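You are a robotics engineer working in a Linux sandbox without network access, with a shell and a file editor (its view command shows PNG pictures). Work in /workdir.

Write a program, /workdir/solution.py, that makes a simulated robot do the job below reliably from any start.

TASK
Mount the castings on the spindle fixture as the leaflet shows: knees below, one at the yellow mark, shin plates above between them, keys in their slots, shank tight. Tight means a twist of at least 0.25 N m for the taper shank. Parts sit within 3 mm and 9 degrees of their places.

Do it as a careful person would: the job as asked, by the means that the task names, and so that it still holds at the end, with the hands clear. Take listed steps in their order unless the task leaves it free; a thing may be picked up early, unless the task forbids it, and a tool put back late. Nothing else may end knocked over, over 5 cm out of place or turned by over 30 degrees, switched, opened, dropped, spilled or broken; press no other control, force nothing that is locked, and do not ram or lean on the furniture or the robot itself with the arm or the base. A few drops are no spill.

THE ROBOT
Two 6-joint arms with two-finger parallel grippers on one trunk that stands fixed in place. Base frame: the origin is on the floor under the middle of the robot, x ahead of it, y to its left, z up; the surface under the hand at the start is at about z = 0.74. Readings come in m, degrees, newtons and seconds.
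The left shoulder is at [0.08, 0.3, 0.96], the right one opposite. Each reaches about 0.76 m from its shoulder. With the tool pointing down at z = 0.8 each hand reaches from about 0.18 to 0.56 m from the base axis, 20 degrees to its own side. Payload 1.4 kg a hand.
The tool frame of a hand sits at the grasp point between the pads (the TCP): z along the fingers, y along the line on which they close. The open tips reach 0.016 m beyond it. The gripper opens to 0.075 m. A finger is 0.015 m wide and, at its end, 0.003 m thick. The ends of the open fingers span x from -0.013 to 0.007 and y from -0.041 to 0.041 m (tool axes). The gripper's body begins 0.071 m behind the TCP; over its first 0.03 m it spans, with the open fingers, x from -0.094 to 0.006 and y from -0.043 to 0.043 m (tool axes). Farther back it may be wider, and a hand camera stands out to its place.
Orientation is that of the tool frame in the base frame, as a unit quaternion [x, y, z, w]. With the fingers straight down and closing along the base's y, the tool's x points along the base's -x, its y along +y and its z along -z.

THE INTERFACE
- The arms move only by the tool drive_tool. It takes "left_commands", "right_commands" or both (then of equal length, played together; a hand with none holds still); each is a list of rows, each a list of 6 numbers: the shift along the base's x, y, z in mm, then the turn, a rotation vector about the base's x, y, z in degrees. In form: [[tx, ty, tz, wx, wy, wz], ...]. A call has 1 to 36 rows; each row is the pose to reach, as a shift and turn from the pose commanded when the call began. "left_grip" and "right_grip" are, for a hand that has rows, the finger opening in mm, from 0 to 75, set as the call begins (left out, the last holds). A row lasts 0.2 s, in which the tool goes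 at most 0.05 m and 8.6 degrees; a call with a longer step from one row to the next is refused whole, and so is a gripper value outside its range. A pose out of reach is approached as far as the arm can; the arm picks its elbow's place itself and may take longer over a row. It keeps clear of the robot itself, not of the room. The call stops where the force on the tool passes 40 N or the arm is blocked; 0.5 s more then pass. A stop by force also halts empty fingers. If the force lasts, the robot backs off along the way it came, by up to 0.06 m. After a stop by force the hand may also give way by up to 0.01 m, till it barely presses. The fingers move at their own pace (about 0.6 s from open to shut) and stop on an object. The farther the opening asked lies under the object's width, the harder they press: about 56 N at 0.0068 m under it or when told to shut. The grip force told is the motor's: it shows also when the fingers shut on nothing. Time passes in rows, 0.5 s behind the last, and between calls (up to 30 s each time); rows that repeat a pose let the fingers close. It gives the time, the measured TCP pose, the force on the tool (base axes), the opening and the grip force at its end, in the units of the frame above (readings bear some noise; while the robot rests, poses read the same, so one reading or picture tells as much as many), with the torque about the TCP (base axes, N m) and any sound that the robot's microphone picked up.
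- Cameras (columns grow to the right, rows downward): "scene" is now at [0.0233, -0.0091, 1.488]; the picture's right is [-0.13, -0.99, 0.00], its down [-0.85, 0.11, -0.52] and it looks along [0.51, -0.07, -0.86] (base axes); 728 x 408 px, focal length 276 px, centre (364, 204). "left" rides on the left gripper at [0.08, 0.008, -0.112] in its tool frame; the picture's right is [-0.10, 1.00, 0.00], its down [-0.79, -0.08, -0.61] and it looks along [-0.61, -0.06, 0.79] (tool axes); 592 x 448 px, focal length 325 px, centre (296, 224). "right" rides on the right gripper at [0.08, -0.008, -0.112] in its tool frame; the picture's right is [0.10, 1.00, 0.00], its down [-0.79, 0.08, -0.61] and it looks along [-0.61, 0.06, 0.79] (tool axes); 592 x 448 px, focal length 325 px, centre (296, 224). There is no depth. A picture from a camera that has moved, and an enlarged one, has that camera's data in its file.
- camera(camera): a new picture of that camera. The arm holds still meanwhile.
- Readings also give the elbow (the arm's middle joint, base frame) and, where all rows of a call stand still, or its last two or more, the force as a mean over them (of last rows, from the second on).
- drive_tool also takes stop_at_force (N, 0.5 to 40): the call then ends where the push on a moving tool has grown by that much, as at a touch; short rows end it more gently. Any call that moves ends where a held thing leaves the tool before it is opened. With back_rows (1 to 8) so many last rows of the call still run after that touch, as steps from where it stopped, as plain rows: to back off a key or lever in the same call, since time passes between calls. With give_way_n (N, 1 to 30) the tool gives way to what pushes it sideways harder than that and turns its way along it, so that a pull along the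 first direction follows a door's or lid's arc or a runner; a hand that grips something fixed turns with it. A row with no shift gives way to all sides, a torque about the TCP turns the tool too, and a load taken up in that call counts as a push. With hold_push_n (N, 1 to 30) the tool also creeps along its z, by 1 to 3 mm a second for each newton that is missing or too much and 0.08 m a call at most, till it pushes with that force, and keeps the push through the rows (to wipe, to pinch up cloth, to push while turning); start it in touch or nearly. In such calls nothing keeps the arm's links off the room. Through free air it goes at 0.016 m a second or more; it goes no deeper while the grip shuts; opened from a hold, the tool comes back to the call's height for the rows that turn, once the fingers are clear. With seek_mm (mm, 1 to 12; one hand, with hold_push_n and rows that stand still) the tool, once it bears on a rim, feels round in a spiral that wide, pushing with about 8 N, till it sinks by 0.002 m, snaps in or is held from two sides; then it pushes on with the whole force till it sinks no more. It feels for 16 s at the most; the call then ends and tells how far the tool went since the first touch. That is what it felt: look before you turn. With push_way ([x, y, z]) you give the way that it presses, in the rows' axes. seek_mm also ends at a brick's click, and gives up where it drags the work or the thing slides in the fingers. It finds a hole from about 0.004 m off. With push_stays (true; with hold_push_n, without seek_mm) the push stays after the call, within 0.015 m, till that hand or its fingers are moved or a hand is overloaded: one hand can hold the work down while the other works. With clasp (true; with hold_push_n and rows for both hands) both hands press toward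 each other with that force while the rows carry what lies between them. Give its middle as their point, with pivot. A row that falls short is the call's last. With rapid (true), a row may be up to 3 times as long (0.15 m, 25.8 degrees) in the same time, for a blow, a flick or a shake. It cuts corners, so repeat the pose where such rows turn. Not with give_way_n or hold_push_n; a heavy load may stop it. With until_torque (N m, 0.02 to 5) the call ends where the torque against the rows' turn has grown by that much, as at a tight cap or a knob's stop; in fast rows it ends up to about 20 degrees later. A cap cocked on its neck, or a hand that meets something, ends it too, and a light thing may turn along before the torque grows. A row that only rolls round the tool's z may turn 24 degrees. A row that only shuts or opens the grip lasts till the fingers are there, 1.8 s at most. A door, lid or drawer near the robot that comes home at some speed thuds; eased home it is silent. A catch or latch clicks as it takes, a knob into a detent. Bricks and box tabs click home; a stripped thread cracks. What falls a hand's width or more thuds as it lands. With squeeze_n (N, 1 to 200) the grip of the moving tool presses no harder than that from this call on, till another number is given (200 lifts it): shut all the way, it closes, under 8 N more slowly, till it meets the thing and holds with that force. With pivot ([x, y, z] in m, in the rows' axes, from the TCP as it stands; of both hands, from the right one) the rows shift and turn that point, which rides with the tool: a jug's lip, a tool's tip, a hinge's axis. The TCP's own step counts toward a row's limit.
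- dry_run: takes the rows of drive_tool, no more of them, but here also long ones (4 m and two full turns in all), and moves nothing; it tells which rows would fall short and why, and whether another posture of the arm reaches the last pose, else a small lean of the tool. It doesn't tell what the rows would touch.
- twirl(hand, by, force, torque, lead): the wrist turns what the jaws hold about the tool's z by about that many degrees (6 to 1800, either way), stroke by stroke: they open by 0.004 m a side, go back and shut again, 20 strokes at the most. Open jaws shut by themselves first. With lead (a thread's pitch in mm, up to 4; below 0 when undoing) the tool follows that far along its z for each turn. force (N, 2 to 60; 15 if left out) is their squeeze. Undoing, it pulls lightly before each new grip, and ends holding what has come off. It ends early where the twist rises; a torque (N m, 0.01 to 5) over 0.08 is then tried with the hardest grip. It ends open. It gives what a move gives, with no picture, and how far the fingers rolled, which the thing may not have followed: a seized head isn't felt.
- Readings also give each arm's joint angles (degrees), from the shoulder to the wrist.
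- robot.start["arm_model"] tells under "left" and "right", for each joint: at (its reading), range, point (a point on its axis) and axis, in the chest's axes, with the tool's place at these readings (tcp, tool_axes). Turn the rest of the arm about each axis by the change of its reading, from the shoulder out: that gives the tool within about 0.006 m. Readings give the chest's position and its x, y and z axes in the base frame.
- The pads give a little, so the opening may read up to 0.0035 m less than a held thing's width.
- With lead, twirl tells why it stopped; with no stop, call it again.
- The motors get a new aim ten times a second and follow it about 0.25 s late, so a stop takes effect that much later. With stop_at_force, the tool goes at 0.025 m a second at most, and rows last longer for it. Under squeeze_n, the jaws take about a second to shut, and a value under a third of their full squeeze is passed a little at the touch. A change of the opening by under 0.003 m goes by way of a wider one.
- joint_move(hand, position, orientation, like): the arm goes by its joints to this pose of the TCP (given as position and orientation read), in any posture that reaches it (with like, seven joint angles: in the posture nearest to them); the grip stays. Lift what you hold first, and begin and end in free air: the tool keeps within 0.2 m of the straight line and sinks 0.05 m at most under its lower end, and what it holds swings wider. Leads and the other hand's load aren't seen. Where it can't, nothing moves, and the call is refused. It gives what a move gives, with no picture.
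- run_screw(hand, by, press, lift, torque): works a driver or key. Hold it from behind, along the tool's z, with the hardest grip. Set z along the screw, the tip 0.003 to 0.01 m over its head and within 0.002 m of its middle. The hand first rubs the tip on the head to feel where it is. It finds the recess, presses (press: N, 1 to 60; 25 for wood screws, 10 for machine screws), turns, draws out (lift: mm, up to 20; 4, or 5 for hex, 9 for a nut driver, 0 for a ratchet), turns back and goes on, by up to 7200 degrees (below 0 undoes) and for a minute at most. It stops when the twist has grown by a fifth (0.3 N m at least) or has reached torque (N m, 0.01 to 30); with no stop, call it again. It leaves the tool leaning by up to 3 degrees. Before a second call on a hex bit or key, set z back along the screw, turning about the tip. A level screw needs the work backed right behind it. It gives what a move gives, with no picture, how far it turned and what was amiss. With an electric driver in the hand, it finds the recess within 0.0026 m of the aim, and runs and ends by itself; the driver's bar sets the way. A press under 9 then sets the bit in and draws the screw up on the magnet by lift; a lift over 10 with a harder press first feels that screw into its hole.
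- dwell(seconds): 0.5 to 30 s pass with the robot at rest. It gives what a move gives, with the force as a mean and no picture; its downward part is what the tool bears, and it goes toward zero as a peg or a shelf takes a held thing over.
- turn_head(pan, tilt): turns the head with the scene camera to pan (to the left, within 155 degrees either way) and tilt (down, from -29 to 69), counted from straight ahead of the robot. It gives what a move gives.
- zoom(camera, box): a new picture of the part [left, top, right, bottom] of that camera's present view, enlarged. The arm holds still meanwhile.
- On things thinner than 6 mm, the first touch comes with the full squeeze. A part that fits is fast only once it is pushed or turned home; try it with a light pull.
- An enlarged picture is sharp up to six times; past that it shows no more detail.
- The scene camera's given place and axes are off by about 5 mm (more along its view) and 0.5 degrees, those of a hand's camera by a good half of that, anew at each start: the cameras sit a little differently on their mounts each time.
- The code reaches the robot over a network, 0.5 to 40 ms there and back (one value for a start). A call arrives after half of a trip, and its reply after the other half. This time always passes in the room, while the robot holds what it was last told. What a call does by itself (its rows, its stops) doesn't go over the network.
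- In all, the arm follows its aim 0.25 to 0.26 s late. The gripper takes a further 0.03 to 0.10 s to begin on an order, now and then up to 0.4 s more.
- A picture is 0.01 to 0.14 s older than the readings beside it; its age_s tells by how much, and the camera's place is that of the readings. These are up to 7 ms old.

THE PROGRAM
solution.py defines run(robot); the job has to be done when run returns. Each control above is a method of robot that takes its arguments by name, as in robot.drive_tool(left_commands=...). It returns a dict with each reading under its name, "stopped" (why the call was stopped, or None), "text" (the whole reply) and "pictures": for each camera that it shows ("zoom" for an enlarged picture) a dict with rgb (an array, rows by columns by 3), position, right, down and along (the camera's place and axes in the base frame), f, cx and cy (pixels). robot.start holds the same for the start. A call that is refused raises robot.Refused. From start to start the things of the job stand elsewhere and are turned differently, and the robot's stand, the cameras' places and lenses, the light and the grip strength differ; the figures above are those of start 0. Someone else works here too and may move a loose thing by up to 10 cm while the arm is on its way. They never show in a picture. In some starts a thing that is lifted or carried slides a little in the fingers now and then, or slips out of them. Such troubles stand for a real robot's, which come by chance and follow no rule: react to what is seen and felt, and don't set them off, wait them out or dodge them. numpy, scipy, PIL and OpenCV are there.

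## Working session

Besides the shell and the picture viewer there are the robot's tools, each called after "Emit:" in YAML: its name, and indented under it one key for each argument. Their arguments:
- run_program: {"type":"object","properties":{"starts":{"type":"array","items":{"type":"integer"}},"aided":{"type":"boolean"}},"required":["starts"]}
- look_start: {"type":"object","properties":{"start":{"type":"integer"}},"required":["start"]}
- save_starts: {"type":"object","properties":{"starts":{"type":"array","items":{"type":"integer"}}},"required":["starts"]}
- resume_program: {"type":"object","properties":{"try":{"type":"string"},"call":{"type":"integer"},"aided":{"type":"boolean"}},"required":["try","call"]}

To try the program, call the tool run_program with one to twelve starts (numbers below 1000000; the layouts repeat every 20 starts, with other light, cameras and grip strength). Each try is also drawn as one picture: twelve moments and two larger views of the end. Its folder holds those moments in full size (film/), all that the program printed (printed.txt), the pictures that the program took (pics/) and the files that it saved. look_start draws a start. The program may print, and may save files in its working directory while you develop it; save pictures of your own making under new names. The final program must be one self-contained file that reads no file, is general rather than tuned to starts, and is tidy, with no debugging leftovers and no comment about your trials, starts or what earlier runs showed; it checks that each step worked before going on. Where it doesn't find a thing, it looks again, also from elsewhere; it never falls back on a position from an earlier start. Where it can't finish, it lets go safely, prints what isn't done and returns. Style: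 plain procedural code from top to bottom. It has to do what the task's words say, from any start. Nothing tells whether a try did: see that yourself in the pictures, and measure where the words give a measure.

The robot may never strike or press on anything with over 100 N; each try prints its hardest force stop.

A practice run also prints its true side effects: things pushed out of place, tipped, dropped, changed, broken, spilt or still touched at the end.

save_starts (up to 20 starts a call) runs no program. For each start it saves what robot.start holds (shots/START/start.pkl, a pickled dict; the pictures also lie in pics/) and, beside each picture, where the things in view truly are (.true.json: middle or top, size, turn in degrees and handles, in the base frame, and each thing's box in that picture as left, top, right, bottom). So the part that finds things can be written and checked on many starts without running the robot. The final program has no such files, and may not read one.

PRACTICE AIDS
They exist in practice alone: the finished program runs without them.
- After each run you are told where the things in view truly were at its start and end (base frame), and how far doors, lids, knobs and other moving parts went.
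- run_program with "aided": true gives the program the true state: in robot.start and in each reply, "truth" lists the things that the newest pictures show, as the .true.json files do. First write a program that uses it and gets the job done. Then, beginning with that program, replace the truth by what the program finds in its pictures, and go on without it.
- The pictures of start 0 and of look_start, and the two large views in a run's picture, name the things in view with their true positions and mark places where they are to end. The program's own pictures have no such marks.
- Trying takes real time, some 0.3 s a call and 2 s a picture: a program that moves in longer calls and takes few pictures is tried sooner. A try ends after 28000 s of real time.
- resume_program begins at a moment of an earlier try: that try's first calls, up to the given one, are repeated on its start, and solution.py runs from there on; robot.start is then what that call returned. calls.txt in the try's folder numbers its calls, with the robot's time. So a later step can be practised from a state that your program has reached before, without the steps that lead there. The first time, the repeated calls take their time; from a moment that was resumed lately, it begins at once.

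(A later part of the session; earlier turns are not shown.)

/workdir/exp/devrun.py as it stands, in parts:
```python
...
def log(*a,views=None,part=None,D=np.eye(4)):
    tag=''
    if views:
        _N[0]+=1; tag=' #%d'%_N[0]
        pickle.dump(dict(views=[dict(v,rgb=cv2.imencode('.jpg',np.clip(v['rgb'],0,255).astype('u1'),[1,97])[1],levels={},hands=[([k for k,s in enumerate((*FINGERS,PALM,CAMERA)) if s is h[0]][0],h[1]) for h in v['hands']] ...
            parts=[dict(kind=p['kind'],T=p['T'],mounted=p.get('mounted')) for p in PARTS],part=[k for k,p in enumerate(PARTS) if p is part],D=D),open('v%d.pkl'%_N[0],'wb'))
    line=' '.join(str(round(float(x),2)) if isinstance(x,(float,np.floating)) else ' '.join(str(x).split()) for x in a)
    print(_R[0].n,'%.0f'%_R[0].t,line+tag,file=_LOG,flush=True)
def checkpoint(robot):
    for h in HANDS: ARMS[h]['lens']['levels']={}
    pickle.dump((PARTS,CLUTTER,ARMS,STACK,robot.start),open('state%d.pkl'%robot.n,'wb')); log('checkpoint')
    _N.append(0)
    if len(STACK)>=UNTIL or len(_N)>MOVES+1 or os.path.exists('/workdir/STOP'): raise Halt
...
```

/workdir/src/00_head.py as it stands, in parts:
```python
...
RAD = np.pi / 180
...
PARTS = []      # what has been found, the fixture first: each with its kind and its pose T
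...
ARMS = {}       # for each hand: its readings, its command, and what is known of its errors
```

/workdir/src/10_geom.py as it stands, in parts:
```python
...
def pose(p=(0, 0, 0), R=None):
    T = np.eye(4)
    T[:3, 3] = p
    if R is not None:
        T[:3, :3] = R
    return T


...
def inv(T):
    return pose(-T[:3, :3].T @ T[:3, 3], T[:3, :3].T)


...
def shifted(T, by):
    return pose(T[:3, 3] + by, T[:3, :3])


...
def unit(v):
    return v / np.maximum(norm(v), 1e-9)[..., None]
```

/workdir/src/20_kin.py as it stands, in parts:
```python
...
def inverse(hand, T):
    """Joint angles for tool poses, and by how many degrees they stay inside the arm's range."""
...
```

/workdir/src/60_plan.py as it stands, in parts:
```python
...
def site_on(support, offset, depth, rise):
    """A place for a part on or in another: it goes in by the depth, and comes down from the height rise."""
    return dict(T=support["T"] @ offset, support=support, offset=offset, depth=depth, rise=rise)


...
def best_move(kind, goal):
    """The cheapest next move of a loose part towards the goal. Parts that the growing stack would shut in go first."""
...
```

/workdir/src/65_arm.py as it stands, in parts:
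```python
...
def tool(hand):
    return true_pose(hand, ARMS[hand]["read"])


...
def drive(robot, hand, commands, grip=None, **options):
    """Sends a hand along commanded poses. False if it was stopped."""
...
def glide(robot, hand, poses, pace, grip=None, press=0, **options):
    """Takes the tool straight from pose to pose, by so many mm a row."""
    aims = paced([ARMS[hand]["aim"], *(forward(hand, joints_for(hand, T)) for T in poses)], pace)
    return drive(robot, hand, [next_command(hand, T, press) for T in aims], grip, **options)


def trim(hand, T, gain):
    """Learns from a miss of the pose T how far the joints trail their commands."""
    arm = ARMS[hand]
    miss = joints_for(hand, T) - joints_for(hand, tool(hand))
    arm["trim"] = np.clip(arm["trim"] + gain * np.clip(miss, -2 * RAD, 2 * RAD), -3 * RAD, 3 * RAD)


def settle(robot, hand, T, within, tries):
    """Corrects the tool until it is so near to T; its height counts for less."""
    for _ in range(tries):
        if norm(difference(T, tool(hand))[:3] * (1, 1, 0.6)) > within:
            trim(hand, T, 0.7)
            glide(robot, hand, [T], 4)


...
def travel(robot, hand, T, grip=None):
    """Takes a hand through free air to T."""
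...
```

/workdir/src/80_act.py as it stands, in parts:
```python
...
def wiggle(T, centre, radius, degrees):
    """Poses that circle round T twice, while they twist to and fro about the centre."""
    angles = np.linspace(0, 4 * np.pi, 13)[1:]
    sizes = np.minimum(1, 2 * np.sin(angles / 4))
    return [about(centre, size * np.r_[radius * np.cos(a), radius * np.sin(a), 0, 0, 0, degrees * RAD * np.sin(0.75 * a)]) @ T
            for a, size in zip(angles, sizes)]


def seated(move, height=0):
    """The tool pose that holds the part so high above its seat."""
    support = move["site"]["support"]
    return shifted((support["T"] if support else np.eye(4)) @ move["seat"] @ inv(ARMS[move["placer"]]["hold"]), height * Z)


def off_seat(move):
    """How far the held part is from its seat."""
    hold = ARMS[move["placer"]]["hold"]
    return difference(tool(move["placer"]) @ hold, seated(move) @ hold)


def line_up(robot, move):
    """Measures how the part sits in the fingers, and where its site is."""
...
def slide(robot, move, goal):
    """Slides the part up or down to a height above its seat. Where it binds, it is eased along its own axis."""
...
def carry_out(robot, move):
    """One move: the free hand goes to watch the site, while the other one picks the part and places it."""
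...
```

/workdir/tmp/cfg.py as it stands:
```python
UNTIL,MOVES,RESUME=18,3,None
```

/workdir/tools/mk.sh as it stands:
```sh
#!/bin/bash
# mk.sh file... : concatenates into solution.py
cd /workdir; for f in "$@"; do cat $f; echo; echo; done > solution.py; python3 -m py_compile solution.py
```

```bash
cd /workdir && cat src/70_look.py src/80_act.py src/85_screw.py src/90_main.py
```

```text
# ---------------------------------------------------------------- looking

def camera_pose(picture):
    axes = np.array([picture["right"], picture["down"], picture["along"]]).T
    return pose(np.array(picture["position"]) * 1000, Rotation.from_matrix(axes).as_matrix())


def view_of(picture, T, hands=()):
    return dict(rgb=picture["rgb"], f=picture["f"], centre=np.array([picture["cx"], picture["cy"]]) - 0.5, T=T, hands=list(hands), levels={})


def start_arm(robot, hand):
    """Sets up a hand's state; the fingers in its own picture tell how its camera is mounted."""
    T, picture = reading(robot.start, hand), robot.start["pictures"][hand]
    view, opening = view_of(picture, inv(T) @ camera_pose(picture)), robot.start[hand + "_grip_width"] * 1000
    fingers, upper, fits = gripper_things(np.eye(4), opening)[:2], dict(view, rgb=view["rgb"][:330], levels={}), []
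    for depth in (-10, -5, 0, 5, 10):
        D = pose(depth * view["T"][:3, 2])
        D = search(reduced(upper, 1), moved(D, fingers), 12)[0] @ D
        E, share, _ = align([upper], moved(D, fingers), spread(4, 4, 0.05, 0.05), scales=(1.2, 0.6, 0.3, 0.3))
        fits.append((share, E @ D))
    share, D = max(fits, key=lambda fit: fit[0])
    log("mount", hand, share, D[:3, 3])
    ARMS[hand] = dict(read=T, command=T, aim=T, sent=inverse(hand, T)[0], trim=np.zeros(6), lead=np.zeros(6), play=np.zeros(6),
                      opening=opening, part=None, lens=view, mount=inv(D) @ view["T"],
                      error=np.zeros(len(ERROR_SPREAD)), doubt=np.diag(ERROR_SPREAD ** 2))


def aim(view, hand):
    view.update(T=tool(hand) @ ARMS[hand]["mount"], hands=[thing for each in HANDS for thing in gripper_things(tool(each), ARMS[each]["opening"])])
    return view


def snap(robot, hand, point, size):
    """A picture from a hand's camera that spans so many mm round the point."""
    lens = aim(ARMS[hand]["lens"], hand)
    frame = np.array(lens["rgb"].shape[1::-1])
    half = frame / 2 * np.clip(lens["f"] * size / norm(point - lens["T"][:3, 3]) / frame[1], 1 / 6, 0.999)
    centre = np.clip(project(lens, point), half, frame - half)
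    return aim(view_of(robot.zoom(camera=hand, box=np.r_[centre - half, centre + half].tolist())["pictures"]["zoom"], None), hand)


def take_bearings(view, hand, landmarks, rough=False):
    """Learns the arm's errors from where the landmarks show in its camera's view (a Kalman step)."""
    arm, A = ARMS[hand], error_effect(hand)
    others = things(apart_from(*landmarks))
    points = outline(view, things(landmarks), others + view["hands"], 300)[0]
    if len(points) < 40:
        return 0.0
    centre = np.median(points, 0)
    A[:3] += np.cross(A[3:].T, centre - tool(hand)[:3, 3]).T
    S = A @ arm["doubt"] @ A.T
    reach = 3 * np.sqrt(np.trace(S[:3, :3]))
    D = search(reduced(view, level_for(view, centre, 1.3)), things(landmarks), reach, others + view["hands"])[0] if reach > 9 else np.eye(4)
    first = np.linalg.solve(np.linalg.cholesky(S), S[:, :3] @ np.linalg.solve(S[:3, :3], D[:3, 3]))
    D, share, firm = align([view], things(landmarks), np.linalg.cholesky(S), others, centre, (4, 2.6, 1.3, 1.3, 0.6, 0.3)[0 if rough else 3:], first)
    change = np.r_[apply(D, centre) - centre, rotvec(D)]
    log("bearings", hand, share, change[:3], change[3:] / RAD, "reach", reach)
    if share > 0.33:
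        arm["error"] = arm["error"] - arm["doubt"] @ A.T @ np.linalg.solve(S, change)
        if not rough:
            firm = np.linalg.solve(np.eye(6) + firm @ (S + spread(0.2, 0.2, 0.1, 0.1) ** 2), firm)
            arm["doubt"] = arm["doubt"] - arm["doubt"] @ A.T @ (firm + firm.T) / 2 @ A @ arm["doubt"]
        aim(view, hand)
        if arm["part"]:
            arm["part"]["T"] = tool(hand) @ arm["hold"]
    return share


def measure(views, part, doubt, reach=0, centre=None, guesses=()):
    """Corrects a part's pose from the views; False if they don't show it there.

    If it fits poorly, the guesses at how it may have moved are tried too."""
    others, least, fits = things(apart_from(part)), SEEN[part["kind"]], []
    for guess in (np.eye(4), *guesses):
        shapes = moved(guess, things([part]))
        shifts = [search(reduced(view, level_for(view, middle(part), 0.8)), shapes, reach, others + view["hands"])[0] for view in views if reach]
        for D in [np.eye(4)] + [D for D in shifts if norm(D[:3, 3]) > 2]:
            E, share, _ = align(views, moved(D, shapes), doubt, others, centre, (1.2, 0.6, 0.3, 0.3))
            fits.append((share, E @ D @ guess))
        share, D = max(fits, key=lambda fit: fit[0])
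        if share > least + 0.17:
            break
    log("measure", part["kind"], share, apply(D, middle(part)) - middle(part), rotvec(D) / RAD, views=views, part=part, D=D)
    if share > least:
        part["T"] = D @ part["T"]
    return share > least


SEEN = dict(fixture=0.3, tray=0.25, deck=0.35, bush=0.35, knee=0.3, shin=0.3, spacer=0.35, collar=0.35, flange=0.35, shank=0.35)


def looking_pose(point, way, slope, distance):
    """The tool pose in which its camera looks past the fingers at the point, in that direction and so steeply down."""
    T = turn(Z, way) @ turn(Y, 105 + slope)
    return shifted(T, point - distance * rot(Z * way * RAD) @ rot(Y * slope * RAD) @ X - apply(T, (80, 0, -112)))


def watch(robot, hand, points, others, keep_off=(), across=None, distances=(330, 400, 470)):
    """Puts a hand where its camera sees the points past the other things, crosswise to a direction if one is given."""
    centre, now = points.mean(0), tool(hand)
    tools = np.array([now] + [looking_pose(centre, *each) for each in itertools.product(range(-120, 121, 10), (20, 30, 40, 52), distances)])
    tree = obstacles(PARTS, *keep_off)
    costs = 2 * shortfall(inverse(hand, tools)[1], 3, 15)
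    k = np.flatnonzero(np.isfinite(costs))
    costs[k] += 3 * shortfall(np.minimum(*clearances(hand, tools[k], finger_points(75), tree, 70)), 30, 70)
    for k in np.flatnonzero(np.isfinite(costs)):
        lens = dict(ARMS[hand]["lens"], T=tools[k] @ ARMS[hand]["mount"])
        ray = centre - lens["T"][:3, 3]
        lost = hidden(lens["T"][:3, 3], points - 14 * unit(ray), others + gripper_things(tools[k], 75)) | ~inside(lens, project(lens, points), 25)
        costs[k] += 6 * lost.mean() + norm(ray) / 200 + norm(tools[k, :3, 3] - now[:3, 3]) / 1000 + 0.4 * (k > 0)
        if across is not None:
            costs[k] += 4 * (unit(ray) @ across) ** 2
    log("watch", hand, costs.min(), costs[0])
    if not np.isfinite(costs).any():
        park(robot, hand)
    elif costs.argmin():
        travel(robot, hand, tools[costs.argmin()], 75)
    return np.isfinite(costs).any()


def park(robot, hand):
    """Swings a hand aside, out of the head camera's view of the table."""
    T = turn(Z, -72 * SIDE[hand], (170, -620 * SIDE[hand], 1000)) @ turn(Y, 160)
    if norm(difference(T, tool(hand))[:3]) > 40:
        travel(robot, hand, T)


def overview(robot, T=None):
    """An enlarged view of the whole table from the head, with the hands aside."""
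    for hand in HANDS:
        park(robot, hand)
    picture = robot.start["pictures"]["scene"]
    frame = np.array(picture["rgb"].shape[1::-1])
    size = frame * picture["f"] / 1200
    corners = [frame / 2 + size * (i, j) for j in (-1, 0) for i in (-1.5, -0.5, 0.5)]
    tiles = [robot.zoom(camera="scene", box=np.r_[corner, corner + size].tolist())["pictures"]["zoom"] for corner in corners]
    return stitched([view_of(tile, camera_pose(tile) if T is None else T) for tile in tiles])


def find_fixture(robot):
    """Finds the fixture and its yellow mark. As it stands level on the table, it tells how the head camera truly sits."""
    for pan, tilt in ((0, 58), (0, 54), (12, 60), (-12, 60)):
        robot.turn_head(pan=pan, tilt=tilt)
        view = overview(robot)
        for fixture in find(view, "fixture", 1, []):
            seen = align([view], things([fixture]), spread(5, 8, 0.7, 1), scales=(1.3, 0.7, 0.7))[0] @ fixture["T"]
            level = turn(Z, np.arctan2(seen[1, 0], seen[0, 0]) / RAD, (*seen[:2, 3], TABLE))
            view["T"] = level @ inv(seen) @ view["T"]
            PARTS.append(dict(kind="fixture", T=level, mounted=True, head=view["T"]))
            return view
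    return None


def missing(kind):
    return COUNT[kind] - sum(part["kind"] == kind for part in PARTS)


def survey(robot, view=None):
    """Finds all loose parts anew from the head camera."""
    view = view or overview(robot, PARTS[0]["head"])
    for part in [part for part in PARTS if not part.get("mounted")]:
        others = apart_from(part)
        points = outline(view, things([part]), (), 200)[0]
        if part.get("lost") or hidden(view["T"][:3, 3], points, things(others)).mean() < 0.5:
            D, share, _ = align([view], things([part]), spread(3, 0.3, 0.2, 4), things(others), scales=(1.3, 0.7, 0.7))
            part["T"] = D @ part["T"]
            if part.get("lost") or share < (0.4 if part["kind"] == "tray" else 0.5):
                PARTS[:] = others
    for kind in COUNT:
        PARTS.extend(find(view, kind, missing(kind), PARTS))
    CLUTTER[:] = [clutter(view, PARTS)]
    log("survey", [(kind, missing(kind)) for kind in COUNT if missing(kind)], views=[view])
    return view


def calibrate(robot, hand):
    """Looks at the fixture from a few sides to learn the arm's errors."""
    centre = PARTS[0]["T"][:3, 3] + 40 * Z
    bearing = np.arctan2(*(centre - ROOT[hand])[1::-1]) / RAD
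    for k, (way, slope) in enumerate(((45, 50), (0, 50), (20, 35))):
        travel(robot, hand, looking_pose(centre, bearing + SIDE[hand] * way, slope, 380), 75)
        view = snap(robot, hand, centre, 400)
        if k < 2:
            take_bearings(view, hand, PARTS[:1], rough=True)
        take_bearings(view, hand, PARTS)
    park(robot, hand)


# ---------------------------------------------------------------- picking and placing

def set_grip(robot, hand, opening, **options):
    drive(robot, hand, [ARMS[hand]["command"]], opening, **options)


def look(robot, hands, point, leaving_out=None):
    """Views of the point from the hands' cameras, set right on the parts around it."""
    views = [snap(robot, hand, point, 200) for hand in hands]
    for view, hand in zip(views, hands):
        near_stack = norm(point[:2] - PARTS[0]["T"][:2, 3]) < 90
        take_bearings(view, hand, [part for part in apart_from(leaving_out) if part.get("mounted") or not near_stack])
    return views


def pick(robot, move):
    """Grasps the part and lifts it."""
    hand, part, arm = move["hand"], move["part"], ARMS[move["hand"]]
    grasp = inv(part["T"]) @ move["start"] @ move["G"]
    hover = shifted(part["T"] @ grasp, 45 * Z)
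    travel(robot, hand, hover, move["opening"])
    trim(hand, hover, 0.5)
    if not measure(look(robot, [hand], middle(part)), part, spread(4, 0.5, 0.5, 8), 8):
        part["lost"] = True
        return False
    T = part["T"] @ grasp
    glide(robot, hand, [shifted(T, 35 * Z), T], 10)
    log("pick off", difference(tool(hand), T)[:3])
    settle(robot, hand, T, 1.5, 3)
    set_grip(robot, hand, 0)
    log("width", arm["opening"], move["width"], difference(tool(hand), T)[:3])
    if not -5 < arm["opening"] - move["width"] < 3:
        set_grip(robot, hand, move["opening"])
        glide(robot, hand, [shifted(T, 45 * Z)], 10)
        part["lost"] = True
        return False
    arm.update(part=part, hold=inv(move["G"]), width=arm["opening"])
    glide(robot, hand, [shifted(T, 45 * Z)], 8)
    log("lifted", part["kind"], difference(tool(hand), shifted(T, 45 * Z))[:3], arm["trim"] / RAD)
    return arm["part"] is part


def in_hand(T):
    """How far a part may have shifted and turned between the fingers of the tool at T."""
    return block_diag(T[:3, :3], T[:3, :3]) @ np.diag([3, 1, 3, 1.5 * RAD, 6 * RAD, 1.5 * RAD])


def wiggle(T, centre, radius, degrees):
    """Poses that circle round T twice, while they twist to and fro about the centre."""
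    angles = np.linspace(0, 4 * np.pi, 13)[1:]
    sizes = np.minimum(1, 2 * np.sin(angles / 4))
    return [about(centre, size * np.r_[radius * np.cos(a), radius * np.sin(a), 0, 0, 0, degrees * RAD * np.sin(0.75 * a)]) @ T
            for a, size in zip(angles, sizes)]


def seated(move, height=0):
    """The tool pose that holds the part so high above its seat."""
    support = move["site"]["support"]
    return shifted((support["T"] if support else np.eye(4)) @ move["seat"] @ inv(ARMS[move["placer"]]["hold"]), height * Z)


def off_seat(move):
    """How far the held part is from its seat."""
    hold = ARMS[move["placer"]]["hold"]
    return difference(tool(move["placer"]) @ hold, seated(move) @ hold)


def line_up(robot, move):
    """Measures how the part sits in the fingers, and where its site is."""
    hand, part, support = move["placer"], move["part"], move["site"]["support"]
    views = look(robot, HANDS if support else [hand], part["T"][:3, 3], part)
    if support and support is not PARTS[0]:
        measure(views, support, PLAY[support["kind"]], centre=support["T"][:3, 3])
    T = tool(hand) @ pose(8 * Z)
    swings = [T @ turn(Y, a) @ inv(T) for a in (12, -12, 24, -24, 36, -36, 50, -50)]
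    seen = measure(views, part, in_hand(T), 6, T[:3, 3], swings)
    ARMS[hand]["hold"] = inv(tool(hand)) @ part["T"]
    log("off", off_seat(move) / (1, 1, 1, RAD, RAD, RAD), ARMS[hand]["trim"] / RAD)
    return seen


PLAY = dict(deck=spread(0.03, 0.03, 0.3, 1), bush=spread(0.7, 0.3, 0.3, 2), tray=spread(2, 0.3, 0.1, 1))


def enter(robot, move):
    """Lowers the part onto the rim of its site and works it about until it is in."""
    hand, depth, arm = move["placer"], move["site"]["depth"], ARMS[move["placer"]]
    glide(robot, hand, [seated(move, depth + 3)], 4)
    settle(robot, hand, seated(move, depth + 3), 1.2, 2)
    log("settled", off_seat(move) / (1, 1, 1, RAD, RAD, RAD))
    free_trim, T = arm["trim"], seated(move, depth - 5)
    for radius in (0, 0, 1.5, 0, 2.5, 3.5):
        glide(robot, hand, wiggle(T, move["part"]["T"][:3, 3], radius, 1.5 * radius) if radius else [T], 2.5)
        log("down", radius, off_seat(move) / (1, 1, 1, RAD, RAD, RAD))
        if off_seat(move)[2] < depth - 2.5 or not arm["part"]:
            break
        trim(hand, seated(move, off_seat(move)[2] - 0.5), 0.7)
    arm["trim"] = free_trim
    return off_seat(move)[2] < depth - 2.5


def slide(robot, move, goal):
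    """Slides the part up or down to a height above its seat. Where it binds, it is eased along its own axis."""
    hand, stalls = move["placer"], 0
    way = np.sign(goal - off_seat(move)[2])
    while stalls < 3 and ARMS[hand]["part"] and way * (goal - off_seat(move)[2]) > 1.5:
        height = off_seat(move)[2]
        aim_at = height + np.clip(goal + 2 * way - height, -30, 14)
        glide(robot, hand, [seated(move, aim_at)], 5)
        log("slide", aim_at, off_seat(move) / (1, 1, 1, RAD, RAD, RAD))
        now = off_seat(move)[2]
        if way * (aim_at - now) > 3.5:
            stalls += way * (now - height) < 5
            glide(robot, hand, wiggle(seated(move, now + 2 * way), move["part"]["T"][:3, 3], 1 + stalls, 3 + 3 * stalls), 4, press=-way * (1 + stalls))
            log("eased", off_seat(move) / (1, 1, 1, RAD, RAD, RAD))
    return way * (goal - off_seat(move)[2]) < 2


def release(robot, hand):
    """Lets go where the hand is, and rises clear."""
    T = tool(hand)
    glide(robot, hand, [T], 4)
    ARMS[hand]["part"] = None
    glide(robot, hand, [T], 4, min(ARMS[hand]["width"] + 14, 75))
    glide(robot, hand, [shifted(T, 40 * Z)], 10)


def place(robot, move):
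    """Brings the held part over its site, lines it up by sight, lets it in and looks whether it sits."""
    hand, part, site, arm = move["placer"], move["part"], move["site"], ARMS[move["placer"]]
    support, depth = site["support"], site["depth"]
    move["seat"] = inv(support["T"]) @ move["end"] if support else move["end"]
    travel(robot, hand, seated(move, site["rise"]))
    trim(hand, seated(move, site["rise"]), 0.7)
    for attempt in range(4):
        if not arm["part"]:
            return False
        glide(robot, hand, [seated(move, depth + 10)], 8)
        settle(robot, hand, seated(move, depth + 10), 2.5, 1)
        line_up(robot, move)
        if not support:
            glide(robot, hand, [seated(move, -2)], 3)
            break
        if enter(robot, move) and (slide(robot, move, 0) or attempt == 3 or not slide(robot, move, depth)):
            break
    if not arm["part"]:
        return False
    wanted = seated(move) @ arm["hold"]
    release(robot, hand)
    part["T"] = wanted
    if not measure(look(robot, HANDS if support else [hand], middle(part), part), part, spread(1, 1.5, 1.5, 4), 5):
        part["lost"] = True
        return False
    off = difference(part["T"], wanted)
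    log("PLACED", part["kind"], off[:3], off[3:] / RAD)
    sits = norm(off[:3]) < 2.5 and norm(off[3:]) < 7 * RAD
    if sits and support is PARTS[0]:
        part["T"] = changed(wanted, off * (0, 0, 0, 0, 0, 1))
    return sits


def carry_out(robot, move):
    """One move: the free hand goes to watch the site, while the other one picks the part and places it."""
    hand, site = move["placer"], move["site"]
    start, end = move["start"] @ move["G"], move["end"] @ move["G"]
    room = [arm_points(hand, shifted(T, up * Z), 75) for T in (start, end) for up in (0, 60, site["rise"] + 20)]
    room.append(arm_points(hand, tool(hand), 75))
    lens = end @ ARMS[hand]["mount"]
    points = apply(move["end"], grid(10, 10) + (site["depth"] + 3) * Z)
    held = shifted(end, (site["depth"] + 5) * Z)
    watch(robot, other(hand), np.r_[points, points + 15 * Z], things(apart_from(move["part"])) + gripper_things(held, move["width"]), room,
          unit(move["end"][:3, 3] - lens[:3, 3]))
    return pick(robot, move) and place(robot, move)
# ---------------------------------------------------------------- screwing the shank down

def longest_stroke(shank, hands=HANDS, choice=None):
    """The hand, and its tool poses round the shank, that turn it farthest clockwise in one grasp."""
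    tree, best = obstacles(apart_from(shank)), (None, [])
    turns = np.array([turn(Z, -a, shank["T"][:3, 3]) for a in range(0, 720, 5)])
    for hand, G in itertools.product(hands, choice or [G for G in grasps("shank")[0] if G[2, 2] < -0.3]):
        good = stroke_costs(hand, turns @ G, np.full(len(turns), 62), 0, tree) < 3
        for ok, run_of in itertools.groupby(range(len(turns)), good.__getitem__):
            tools = turns[list(run_of)] @ G
            if ok and len(tools) > len(best[1]):
                best = hand, tools
    return best
# ---------------------------------------------------------------- the job

ORDER = ["deck", *["bush"] * 3, *["knee"] * 3, "spacer", "deck", *["bush"] * 3, *["shin"] * 3, "collar", "flange", "shank"]
SPINDLE_TOP = 192.2


def next_site():
    """Where the next part of the leaflet goes. The far pockets of a deck are filled first."""
    step, fixture = len(STACK), PARTS[0]
    kind, upper = ORDER[step], step > ORDER.index("spacer")
    if kind == "bush":
        deck = [part for part in STACK if part["kind"] == "deck"][-1]
        sites = [site_on(deck, turn(Z, a) @ turn(Z, 180, (POCKET_RADIUS, 0, 3.8)), 13.7, 35) for a in (0, 120, 240)]
        free = [site for site in sites if all(norm(site["T"][:3, 3] - part["T"][:3, 3]) > 10 for part in STACK)]
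        return max(free, key=lambda site: site["T"][0, 3])
    if kind in CASTINGS:
        bush = STACK[step - 3]
        outward = bush["T"][:3, 0] @ (bush["T"][:3, 3] - fixture["T"][:3, 3]) > 0
        return site_on(bush, turn(Z, 180 * outward, (0, 0, 11.2)), 22.8, 45)
    z = dict(deck=118 if upper else 28, spacer=53, collar=143, flange=165, shank=190)[kind]
    return site_on(fixture, turn(Z, 0 if upper else 60, z * Z), SPINDLE_TOP - z, SPINDLE_TOP + 20 - z)


def mount_next(robot):
    """Brings the next part to its site, by way of stops if need be."""
    kind = ORDER[len(STACK)]
    for _ in range(8):
        checkpoint(robot)
        if any(part.get("lost") for part in PARTS):
            survey(robot)
        site = next_site()
        move = best_move(kind, site)
        if move is None:
            return False
        log("MOVE", len(STACK), kind, move["hand"], "goal" if move["site"] is site else "stop", move["cost"], int(move["grasp"][1]), middle(move["part"]), "tilt", np.arccos(-(move["end"] @ move["G"])[2, 2]) / RAD)
        if carry_out(robot, move) and move["site"] is site:
            move["part"]["mounted"] = True
            STACK.append(move["part"])
            return True
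    return False


def prepare(robot):
    for hand in HANDS:
        start_arm(robot, hand)
    view = find_fixture(robot)
    if view:
        survey(robot, view)
        for hand in HANDS:
            calibrate(robot, hand)
    return view is not None


def run(robot):
    cv2.setNumThreads(1)
    if not prepare(robot):
        print("Nothing is done: the fixture wasn't found.")
        return
    while len(STACK) < len(ORDER) and mount_next(robot):
        pass
    for hand in HANDS:
        park(robot, hand)
    if len(STACK) < len(ORDER):
        print("Not mounted:", ", ".join(ORDER[len(STACK):]))
```

```bash
cd /workdir && cat tools/b.sh tools/s.sh tools/l.sh tools/v.py tools/ed.py exp/devrun.py exp/e10.py tools/dev.py; ls runs | tail -30
```

```text
#!/bin/bash
# b.sh UNTIL MOVES [rundir call] : dev build
cd /workdir; R=None; [ -n "$3" ] && R="('/workdir/runs/$3/state$4.pkl',$4)"
echo "UNTIL,MOVES,RESUME=$1,$2,$R" > tmp/cfg.py; rm -f STOP
tools/mk.sh src/*.py tmp/cfg.py exp/devrun.py $5
#!/bin/bash
# s.sh run: only the remarkable lines
f=$(ls -d /workdir/runs/$1*|head -1)/log.txt
awk '$3=="MOVE"{printf "\n%s M%s %s %s %s %s;",$1,$4,$5,substr($6,1,1),$7,$8; next}
$3=="PLACED"{printf " P"; next} $3=="eased"{printf " e"; next} $3=="down"{printf "d"; next} $3=="settled"{printf " "; next}
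($3=="bearings" && $5<0.36)||($3=="travel" && $NF>0.6)||($3=="measure" && $5<0.42){printf " [%s %s %s %s %s]",$1,$3,$4,$5,$NF; next}
$3=="!!"||$3=="survey"||$3=="END"||$3=="NOTE"||!($1 ~ /^[0-9]+$/){printf " {%s}",substr($0,1,130)}' $f | grep -vE "; +d{1,3}( e)? P$"; echo
#!/bin/bash
# l.sh run [from] [to]: short log
f=$(ls -d /workdir/runs/$1*|head -1)/log.txt
awk -v a=${2:-0} -v b=${3:-99999} '!($1 ~ /^[0-9]+$/) || ($1>=a && $1<=b)' $f | awk '!($3=="bearings" && $5>0.42) && !($3=="travel" && $NF<0.5) && $3!="checkpoint"' | cut -d' ' -f1,3- | sed 's/\[ /[/g; s/\. /  /g; s/  */ /g' | cut -c1-200
# v.py run n[,n..] [crop] [size]: overlays (green = measured part, red = before, cyan = others)
exec(open('/workdir/tools/dev.py').read())
crop=float(sys.argv[3]) if len(sys.argv)>3 else 0; size=int(sys.argv[4]) if len(sys.argv)>4 else 400; ims=[]
if os.path.exists('tmp/a.png'): os.remove('tmp/a.png')
for n in sys.argv[2].split(','):
    o=loadv(sys.argv[1],n); p=o['part']
    for v in o['views']:
        im=v['rgb'][:,:,::-1].copy(); M=np.array([[1.,0,0],[0,1,0]])
        if crop and p:
            q=project(v,apply(p['T'],SHAPES[p['kind']]['corners'])); c=(q.min(0)+q.max(0))/2; s=size/crop/(q.max(0)-q.min(0)).max(); M=np.array([[s,0,size/2-s*c[0]],[0,s,size/2-s*c[1]]])
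            im=cv2.warpAffine(im,M,(size,size),flags=cv2.INTER_CUBIC)
        rest=things(apart_from(p)); me=moved(o['D'],things([p])) if p else []
        for th,ot,col in ((rest,me+v['hands'],(255,255,0)),(v['hands'],rest+me,(255,0,255)),(me,rest+v['hands'],(0,255,0))):
            if th and len(sys.argv)<6:
                for u,w in (project(v,outline(v,th,ot,6000)[0])@M[:,:2].T+M[:,2]).round().astype(int):
                    if 0<=w<im.shape[0] and 0<=u<im.shape[1]: im[w,u]=col
        cv2.putText(im,n,(3,14),0,0.5,(0,255,255),1); ims.append(im)
sheet(ims,4 if crop else 2)
def sub(f,a,b):
    import glob
    f=glob.glob('/workdir/src/'+f+'*')[0] if '/' not in f else f
    s=open(f).read(); assert s.count(a)==1,(f,a,s.count(a)); open(f,'w').write(s.replace(a,b))
def fn(f,name,new):
    "replace (or append) a top-level function"
    import glob,re
    f=glob.glob('/workdir/src/'+f+'*')[0]
    s=open(f).read(); m=re.search(r'^(@.*\n)?def '+name+r'\(.*?(?=\n\n\n|\n*\Z)',s,re.S|re.M) if 0 else re.search(r'^def '+name+r'\(.*?(?=\n\n\n|\n*\Z)',s,re.S|re.M)
    s=s[:m.start()]+new.strip('\n')+s[m.end():] if m else s.rstrip('\n')+'\n\n\n'+new.strip('\n')+'\n'
    open(f,'w').write(re.sub(r'\n{4,}','\n\n\n',s))
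# development wrapper: logs, checkpoints, resume
import pickle, time as _time, traceback, os
np.set_printoptions(precision=1,suppress=True,linewidth=170)
class Halt(Exception): pass
class Rec:
    def __init__(s,robot,n):
        s.r=robot; s.start=robot.start; s.Refused=robot.Refused; s.f=open('log.pkl','wb'); s.n=n; s.t=robot.start.get('time_s',0); s.put('start',{},robot.start,0); s.last=robot.start; s.truth=None
    def put(s,name,kw,out,dt):
        o=dict(out); o['pictures']={k:{a:b for a,b in v.items() if a!='rgb'} for k,v in out.get('pictures',{}).items()}
        pickle.dump((s.n,name,kw,o,dt),s.f); s.f.flush()
    def __getattr__(s,name):
        def call(**kw):
            t=_time.time(); s.n+=1; out=getattr(s.r,name)(**kw); s.put(name,kw,out,_time.time()-t); s.t=out.get('time_s',s.t)
            if 'left_position' in out: s.last=out
            if out.get('truth'): s.truth=out['truth']
            if out['stopped'] or 'out of reach' in out['text'] or 'ound' in out['text']: log('!!',name,str(out['stopped'])[:80],[l for l in out['text'].split('\n') if not l.startswith(('left','right','chest','time','head','stop'))])
            return out
        return call
_R=[None]; _LOG=open('log.txt','w'); _N=[0]
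def _draw(v,th,others,crop,size=300):
    P,W=outline(v,th,others,1500); px=project(v,P); im=np.clip(v['rgb'][:,:,::-1],0,255).astype('u1')
    if crop is not None:
        q=project(v,crop); c=(q.min(0)+q.max(0))/2; h=(q.max(0)-q.min(0)).max()/2*1.6; s=size/2/h
        im=cv2.warpAffine(im,np.array([[s,0,size/2-s*c[0]],[0,s,size/2-s*c[1]]]),(size,size),flags=cv2.INTER_CUBIC); px=(px-c)*s+size/2
    im=im.copy()
    for u,w in px.round().astype(int):
        if 0<=w<im.shape[0] and 0<=u<im.shape[1]: im[w,u]=(0,255,0)
    return im
def log(*a,views=None,part=None,D=np.eye(4)):
    tag=''
    if views:
        _N[0]+=1; tag=' #%d'%_N[0]
        pickle.dump(dict(views=[dict(v,rgb=cv2.imencode('.jpg',np.clip(v['rgb'],0,255).astype('u1'),[1,97])[1],levels={},hands=[([k for k,s in enumerate((*FINGERS,PALM,CAMERA)) if s is h[0]][0],h[1]) for h in v['hands']]) for v in views],
            parts=[dict(kind=p['kind'],T=p['T'],mounted=p.get('mounted')) for p in PARTS],part=[k for k,p in enumerate(PARTS) if p is part],D=D),open('v%d.pkl'%_N[0],'wb'))
    line=' '.join(str(round(float(x),2)) if isinstance(x,(float,np.floating)) else ' '.join(str(x).split()) for x in a)
    print(_R[0].n,'%.0f'%_R[0].t,line+tag,file=_LOG,flush=True)
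def checkpoint(robot):
    for h in HANDS: ARMS[h]['lens']['levels']={}
    pickle.dump((PARTS,CLUTTER,ARMS,STACK,robot.start),open('state%d.pkl'%robot.n,'wb')); log('checkpoint')
    _N.append(0)
    if len(STACK)>=UNTIL or len(_N)>MOVES+1 or os.path.exists('/workdir/STOP'): raise Halt
_run,_prepare=run,prepare
def prepare(robot):
    if not RESUME: return _prepare(robot)
    P,C,A,S,robot.start=pickle.load(open(RESUME[0],'rb')); PARTS[:]=P; CLUTTER[:]=C; ARMS.update(A); STACK[:]=S
    return True
def run(robot):
    _R[0]=Rec(robot,RESUME[1] if RESUME else 0); t=_time.time()
    try: _run(_R[0])
    except Halt: pass
    except Exception: log(traceback.format_exc()); print(traceback.format_exc()[-900:])
    log('END',len(STACK),'real',_time.time()-t,'cpu',_time.process_time()); print('stack',len(STACK))
def mount_next(robot):
    checkpoint(robot)
    site=site_on(PARTS[0],pose(165*Z),27.2,47); move=best_move('flange',site); log('MOVE',move['hand'],move['cost'],np.arccos(-move['G'][2,2])/RAD)
    carry_out(robot,move); raise Halt
def place(robot,move):
    hand, part, site, arm = move["placer"], move["part"], move["site"], ARMS[move["placer"]]
    support, depth = site["support"], site["depth"]
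    move["seat"] = inv(support["T"]) @ move["end"]
    travel(robot, hand, seated(move, site["rise"]))
    trim(hand, seated(move, site["rise"]), 0.7)
    def tell(t): log(t,off_seat(move)/(1,1,1,RAD,RAD,RAD),robot.last[hand+'_contact_force'])
    glide(robot, hand, [seated(move, depth + 10)], 8)
    line_up(robot, move)
    for dx in (0,0.8,-0.8,1.5,-1.5,2.2,-2.2,3):
        out=unit(tool(hand)[:3,2]*(1,1,0))*dx; log('OFFSET',dx,out)
        glide(robot, hand, [shifted(seated(move, depth + 5),out)], 4)
        settle(robot, hand, shifted(seated(move, depth + 3),out), .8, 3); tell('hover')
        glide(robot, hand, [shifted(seated(move, depth - 6),out)], 2.5); tell('down')
        line_up(robot, move)
import os
os.environ['OPENBLAS_NUM_THREADS']='1'
import glob,pickle,sys,os,time
os.chdir('/workdir')
for f in sorted(glob.glob('src/*.py')): exec(compile(open(f).read(),f,'exec'))
np.set_printoptions(precision=2,suppress=True,linewidth=170)
def rundir(n): return glob.glob(f'runs/{n:03d}_*')[0] if isinstance(n,int) else glob.glob('runs/%03d_start%d'%n)[0]
def loadlog(n):
    d=rundir(n); f=open(d+'/log.pkl','rb'); L=[]
    try:
        while 1: L.append(pickle.load(f))
    except Exception: pass
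    files=sorted([x for x in glob.glob(d+'/pics/*.png')],key=lambda x:int(os.path.basename(x).split('_')[0]))
    first=int(os.path.basename(files[0]).split('_')[0]) if L[0][3]['pictures'] else -1
    for k,p in L[0][3]['pictures'].items(): p['file']=d+f'/pics/{first:03d}_{k}.png'
    files=[x for x in files if int(os.path.basename(x).split('_')[0])!=first]
    for e in L[1:]:
        for k,p in e[3]['pictures'].items(): p['file']=files.pop(0) if files else None
    return L
def mkview(p):
    return dict(rgb=cv2.imread(p['file'])[:,:,::-1].copy() if 'rgb' not in p else p['rgb'],f=p['f'],centre=np.array([p['cx'],p['cy']])-0.5,levels={},hands=[],
       T=pose(np.array(p['position'])*1000,Rotation.from_matrix(np.array([p['right'],p['down'],p['along']]).T).as_matrix()))
def rd(r,h): return pose(np.array(r[h+'_position'])*1000,Rotation.from_quat(r[h+'_orientation']).as_matrix())
def views(n):
    V={}
    for k,name,kw,r,dt in loadlog(n):
        if 'left_position' in r: state=r; hist=(hist if k else [])+[r]
        for c,p in r['pictures'].items():
            v=mkview(p); v['reply']=r; v['state']=state; v['hist']=hist; v['call']=k; v['cam']=kw.get('camera',c); i=int(os.path.basename(p['file']).split('_')[0]); V[i if k else c]=v
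    return V
def draw(v,things,others=(),crop=None,size=440,col=(0,255,0),text=None):
    P,W=outline(v,things,others,3000); px=project(v,P); im=v['rgb'][:,:,::-1]
    if crop and len(px):
        c=(px.min(0)+px.max(0))/2; h=(px.max(0)-px.min(0)).max()/2*crop; s=size/2/h
        im=cv2.warpAffine(im,np.array([[s,0,size/2-s*c[0]],[0,s,size/2-s*c[1]]]),(size,size),flags=cv2.INTER_CUBIC); px=(px-c)*s+size/2
    im=im.copy()
    for u,w in px.round().astype(int):
        if 0<=w<im.shape[0] and 0<=u<im.shape[1]: im[w,u]=col
    if text: cv2.putText(im,text,(3,14),0,0.5,(0,255,255),1)
    return im
def sheet(ims,cols,out='tmp/a.png'):
    H=max(i.shape[0] for i in ims);W=max(i.shape[1] for i in ims);cols=min(cols,len(ims));rows=(len(ims)+cols-1)//cols
    M=np.zeros((rows*H,cols*W,3),np.uint8)
    for k,i in enumerate(ims): M[(k//cols)*H:(k//cols)*H+i.shape[0],(k%cols)*W:(k%cols)*W+i.shape[1]]=i
    cv2.imwrite(out,M)
def back(v,px,z):
    d=v['T'][:3,:3]@np.r_[(np.array(px)-v['centre'])/v['f'],1]; o=v['T'][:3,3]; return o+d*(z-o[2])/d[2]
def mosaic(n):
    V=views(n); T=[V[i] for i in V if isinstance(i,int)][1:7]
    return dict(T[0],rgb=np.vstack([np.hstack([t['rgb'] for t in T[k:k+3]]) for k in (0,3)]),levels={}),T
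SURV=[(9,s) for s in range(12)]+[(10,s) for s in (13,15,16,17)]
def mosaic(n):
    V=views(n); return stitched([V[i] for i in V if isinstance(i,int)][1:7])
def yaw(T): return np.arctan2(T[1,0],T[0,0])/RAD
def desc(p): return '(%.0f,%.0f,%.0f y%.0f t%.0f)%.2f'%(*middle(p),yaw(p['T']),np.arccos(min(p['T'][2,2],1))/RAD,p.get('score',0))
cv2.setNumThreads(1)
VERB=[0]
def log(*a,**k):
    if VERB[0]: print(*[round(x,2) if isinstance(x,float) else x for x in a])
def loadv(d,n):
    d=glob.glob(f'runs/{d}*')[0]; o=pickle.load(open(f'{d}/v{n}.pkl','rb'))
    for v in o['views']: v['rgb']=cv2.imdecode(v['rgb'],1); v['hands']=[((*FINGERS,PALM,CAMERA)[k],T) for k,T in v['hands']]
    PARTS[:]=o['parts']; o['part']=PARTS[o['part'][0]] if o['part'] else None
    return o
006_start17
007_start17
008_start17
009_start0
009_start1
009_start10
009_start11
009_start2
009_start3
009_start4
009_start5
009_start6
009_start7
009_start8
009_start9
010_start13
010_start15
010_start16
010_start17
011_start17
012_start17
012_start4
013_start17
014_start17
015_start17
016_start17
017_start1
017_start4
017_start6
018_start4
```

```bash
cd /workdir && ls runs/017_start1 | grep -v -E '^(v|state)[0-9]' ; ls runs/017_start1/film; tools/l.sh 018 | head -70; tools/s.sh 017_start1; tools/s.sh 017_start4
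```

```text
calls.txt
film
film.png
log.pkl
log.txt
pics
printed.txt
solution.py
x494.pkl
00_0s.png
01_38s.png
02_79s.png
03_117s.png
04_149s.png
05_189s.png
06_240s.png
07_301s.png
08_373s.png
09_514s.png
10_635s.png
11_766s.png
0 mount left 0.68 [0.9 -0.2 -4.6]
0 mount right 0.65 [-5.4 1.1 3.9]
9 survey [] #1
23 MOVE right 0.36 130.0
23 watch left 3.27 8.99
26 measure flange 0.7 [-1.2 -0.1 1 ] [0.4 -0.4 -1.5] #2
27 pick off [-1.6 1 -0.5]
30 width 53.3 54 [1.3 -0.2 0.9]
31 lifted flange [-4.2 1.2 -2.8] [-0.1 -0.3 -0.1 0.4 -0 -0.1]
35 measure flange 0.67 [-1.2 -1.4 -0.2] [-0.7 1.2 0.2] #3
35 off [-1.9 1.7 34.9 -0.9 1.3 0.3] [-0.1 -0.2 -0.9 -0.3 -0.3 -0.1]
35 OFFSET 0 [0 0 -0.]
39 hover [0.8 1 30.8 0.1 -0.1 -0 ] [1.9, 1.5, -0.5]
40 down [-0.3 1.7 25.4 0.2 -0.1 0.3] [0.0, -0.4, 2.7]
42 measure flange 0.69 [-0.2 -0.7 0.1] [0.1 0.3 -1.8] #4
42 off [1.1 0.3 25.8 0.2 0.1 -1.7] [0.1 -0.2 -0.8 -0.8 -0.2 -0.1]
42 OFFSET 0.8 [0.6 0.6 -0 ]
46 hover [1.8 -0.7 31.5 -0 0 -0.2] [1.3, 2.5, -0.8]
47 down [4.8 1.7 26.7 0.8 -1.1 -0.3] [-0.7, 0.4, 1.2]
49 measure flange 0.7 [0.1 0.4 0 ] [0 0 0.1] #5
49 off [6.3 0.9 26.9 0.7 -1.3 -0.5] [-0.1 -0.3 -0.6 -0.9 0 0.2]
49 OFFSET -0.8 [-0.6 -0.6 0 ]
53 hover [-0.8 0.9 30.4 0.2 -0.1 0.3] [0.9, 0.5, -1.8]
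54 down [0.9 4 26.9 1 -0.9 0.5] [-0.6, -0.6, 0.7]
56 measure flange 0.68 [0.2 0 0 ] [-0.1 0 -1.2] #6
56 off [0.6 4.4 26.8 0.9 -1 -0.8] [0 -0.5 -0.2 -1.3 -0.1 -0 ]
56 OFFSET 1.5 [1 1.1 -0 ]
60 hover [2 0 29.7 -0.1 0 -0.3] [-4.7, -4.6, -4.1]
61 down [3.9 2.1 26.9 0.8 -0.8 -0.3] [0.9, 1.2, 0.0]
63 measure flange 0.67 [0 -0.1 0.1] [-0.2 0.3 -0.3] #7
63 off [4.4 2 26.8 0.6 -0.6 -0.8] [-0 -0.7 -0.6 -0.9 0 0.2]
63 OFFSET -1.5 [-1 -1.1 0 ]
65 hover [-0.7 -1.2 30.5 0.4 -0.3 -0.1] [-0.9, -0.1, -0.5]
66 down [0.6 0.3 26.8 0.7 -0.8 0.2] [1.1, 0.9, 0.0]
68 measure flange 0.68 [-0.5 0.4 0 ] [0.1 0.1 -1.5] #8
68 off [0.6 0.2 26.3 0.7 -0.7 -1.4] [0.1 -0.5 -0.3 -1.5 0.1 0.1]
68 OFFSET 2.2 [1.5 1.6 -0 ]
72 hover [1.7 0.5 29 0.1 0.2 -0.3] [2.3, 0.8, -1.3]
73 down [4.4 3.7 26.7 1.1 -0.9 -0.4] [0.8, -0.1, 0.1]
75 measure flange 0.71 [0.3 -0.7 0 ] [-0.2 -0.2 -0.4] #9
75 off [5.7 2.7 26.9 0.9 -1 -0.9] [0.2 -0.8 -0.3 -1.3 0.2 0.4]
75 OFFSET -2.2 [-1.5 -1.6 0 ]
79 hover [0.4 -2.8 30.9 0.1 -0 0.1] [-1.2, -1.3, -2.3]
80 down [2 -0.8 25.6 0.7 -0.4 0.2] [0.2, 1.0, 3.5]
82 measure flange 0.71 [0.2 0.6 -0 ] [0 -0 -1.5] #10
82 off [1.3 -0.2 26.1 0.9 -0.2 -0.9] [-0.3 -0.7 -0.6 -1.3 -0 0.2]
82 OFFSET 3 [1.9 2.3 -0 ]
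86 hover [0 4.6 37.4 0.5 -0.8 0.1] [2.1, 1.3, -1.1]
87 down [0.1 6.1 27.1 0.7 -0.8 0.4] [-1.8, -0.3, 0.9]
89 measure flange 0.7 [0.2 0.5 -0.1] [-0.1 0.1 -0.8] #11
89 off [-0.2 6.2 26.9 0.6 -0.6 0 ] [0.2 -1 -0.2 -1.3 0.1 0.2]
89 END 0 real 183.02 cpu 16.39
 {9 9 survey [] #1}
23 M0 deck l goal 2.51; [26 bearings left 0.34 12.72] [26 measure deck 0.12 #2] {34 73 survey [] #3}
34 M0 deck r goal 2.41; d e e e P
477 Mleft 0.0 ( np.int64(20)) ;ddddd {509 766 END 17 real 1182.97 cpu 77.19}

 {9 8 survey [] #1}
23 M0 deck l goal 1.67; d e e e P
181 M7 spacer l goal 0.79; d e e e e e e e e e d e e e d e e e e e e e e e e e d P
412 M12 shin l goal 0.11; [423 bearings left 0.35 4.52] d e e e e d P
533 M16 flange r goal 0.37; d e e e [558 measure flange 0.18 #77] dddddd [569 measure flange 0.24 #78] dddddd [581 measure flange 0.2 #79] dddddd [594 measure flange 0.21 #80] {602 905 survey [('flange', 1)] #81} {602 905 END 16 real 1495.87 cpu 67.89}
```

View /workdir/runs/017_start1/film.png

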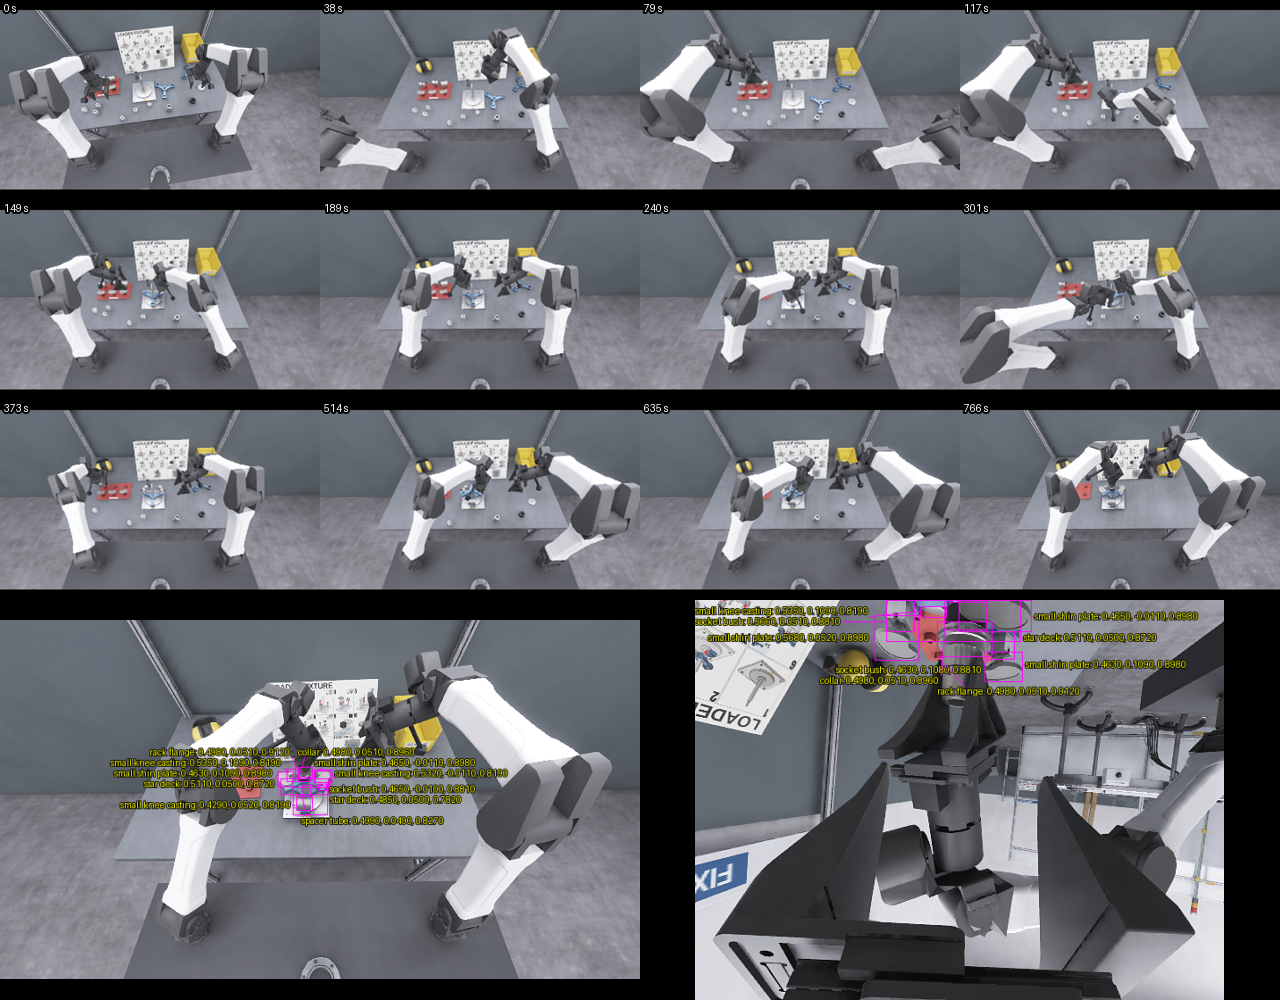

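```bash
cd /workdir && cat > exp/e11.py <<'EOF'
def mount_next(robot):
    checkpoint(robot)
    site=site_on(PARTS[0],pose(165*Z),27.2,47); move=best_move('flange',site); log('MOVE',move['hand'],move['cost'],np.arccos(-move['G'][2,2])/RAD)
    carry_out(robot,move); raise Halt
def place(robot,move):
    hand, part, site, arm = move["placer"], move["part"], move["site"], ARMS[move["placer"]]
    support, depth = site["support"], site["depth"]
    move["seat"] = inv(support["T"]) @ move["end"]
    travel(robot, hand, seated(move, site["rise"]))
    trim(hand, seated(move, site["rise"]), 0.7)
    def tell(t): log(t,off_seat(move)/(1,1,1,RAD,RAD,RAD),robot.last[hand+'_contact_force'])
    glide(robot, hand, [seated(move, depth + 10)], 8)
    line_up(robot, move)
    for mode,dx in (('seek',0),('spiral',0),('seek',-2),('spiral',-2),('seek',2),('spiral',2)):
        out=unit(tool(hand)[:3,2]*(1,1,0))*dx; log('OFFSET',mode,dx,out)
        glide(robot, hand, [shifted(seated(move, depth + 5),out)], 4)
        settle(robot, hand, shifted(seated(move, depth + 3),out), .8, 3); tell('hover')
        if mode=='seek':
            c=arm['command']
            drive(robot,hand,[c],hold_push_n=3,seek_mm=4,push_way=[0,0,-1]); tell('seek'); log('TEXT',[l for l in robot.last['text'].split('\n') if not l.startswith(('left','right','chest','head'))])
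            arm.update(command=arm["read"], aim=arm["read"], sent=inverse(hand, arm["read"])[0], lead=np.zeros(6))
            drive(robot,hand,[arm['command']]); tell('still')
        else:
            T=shifted(seated(move, depth - 4),out)
            glide(robot,hand,[T],2.5); tell('down')
            for r in (1.5,2.5,3.5):
                glide(robot,hand,wiggle(T,part['T'][:3,3],r,0),1.5); tell('wig%.1f'%r)
                if off_seat(move)[2]<depth-3: break
        line_up(robot, move)
        slide(robot,move,depth+6); tell('up')
EOF
tools/b.sh 99 99 "" "" exp/e11.py
```

```text
(no output)
```

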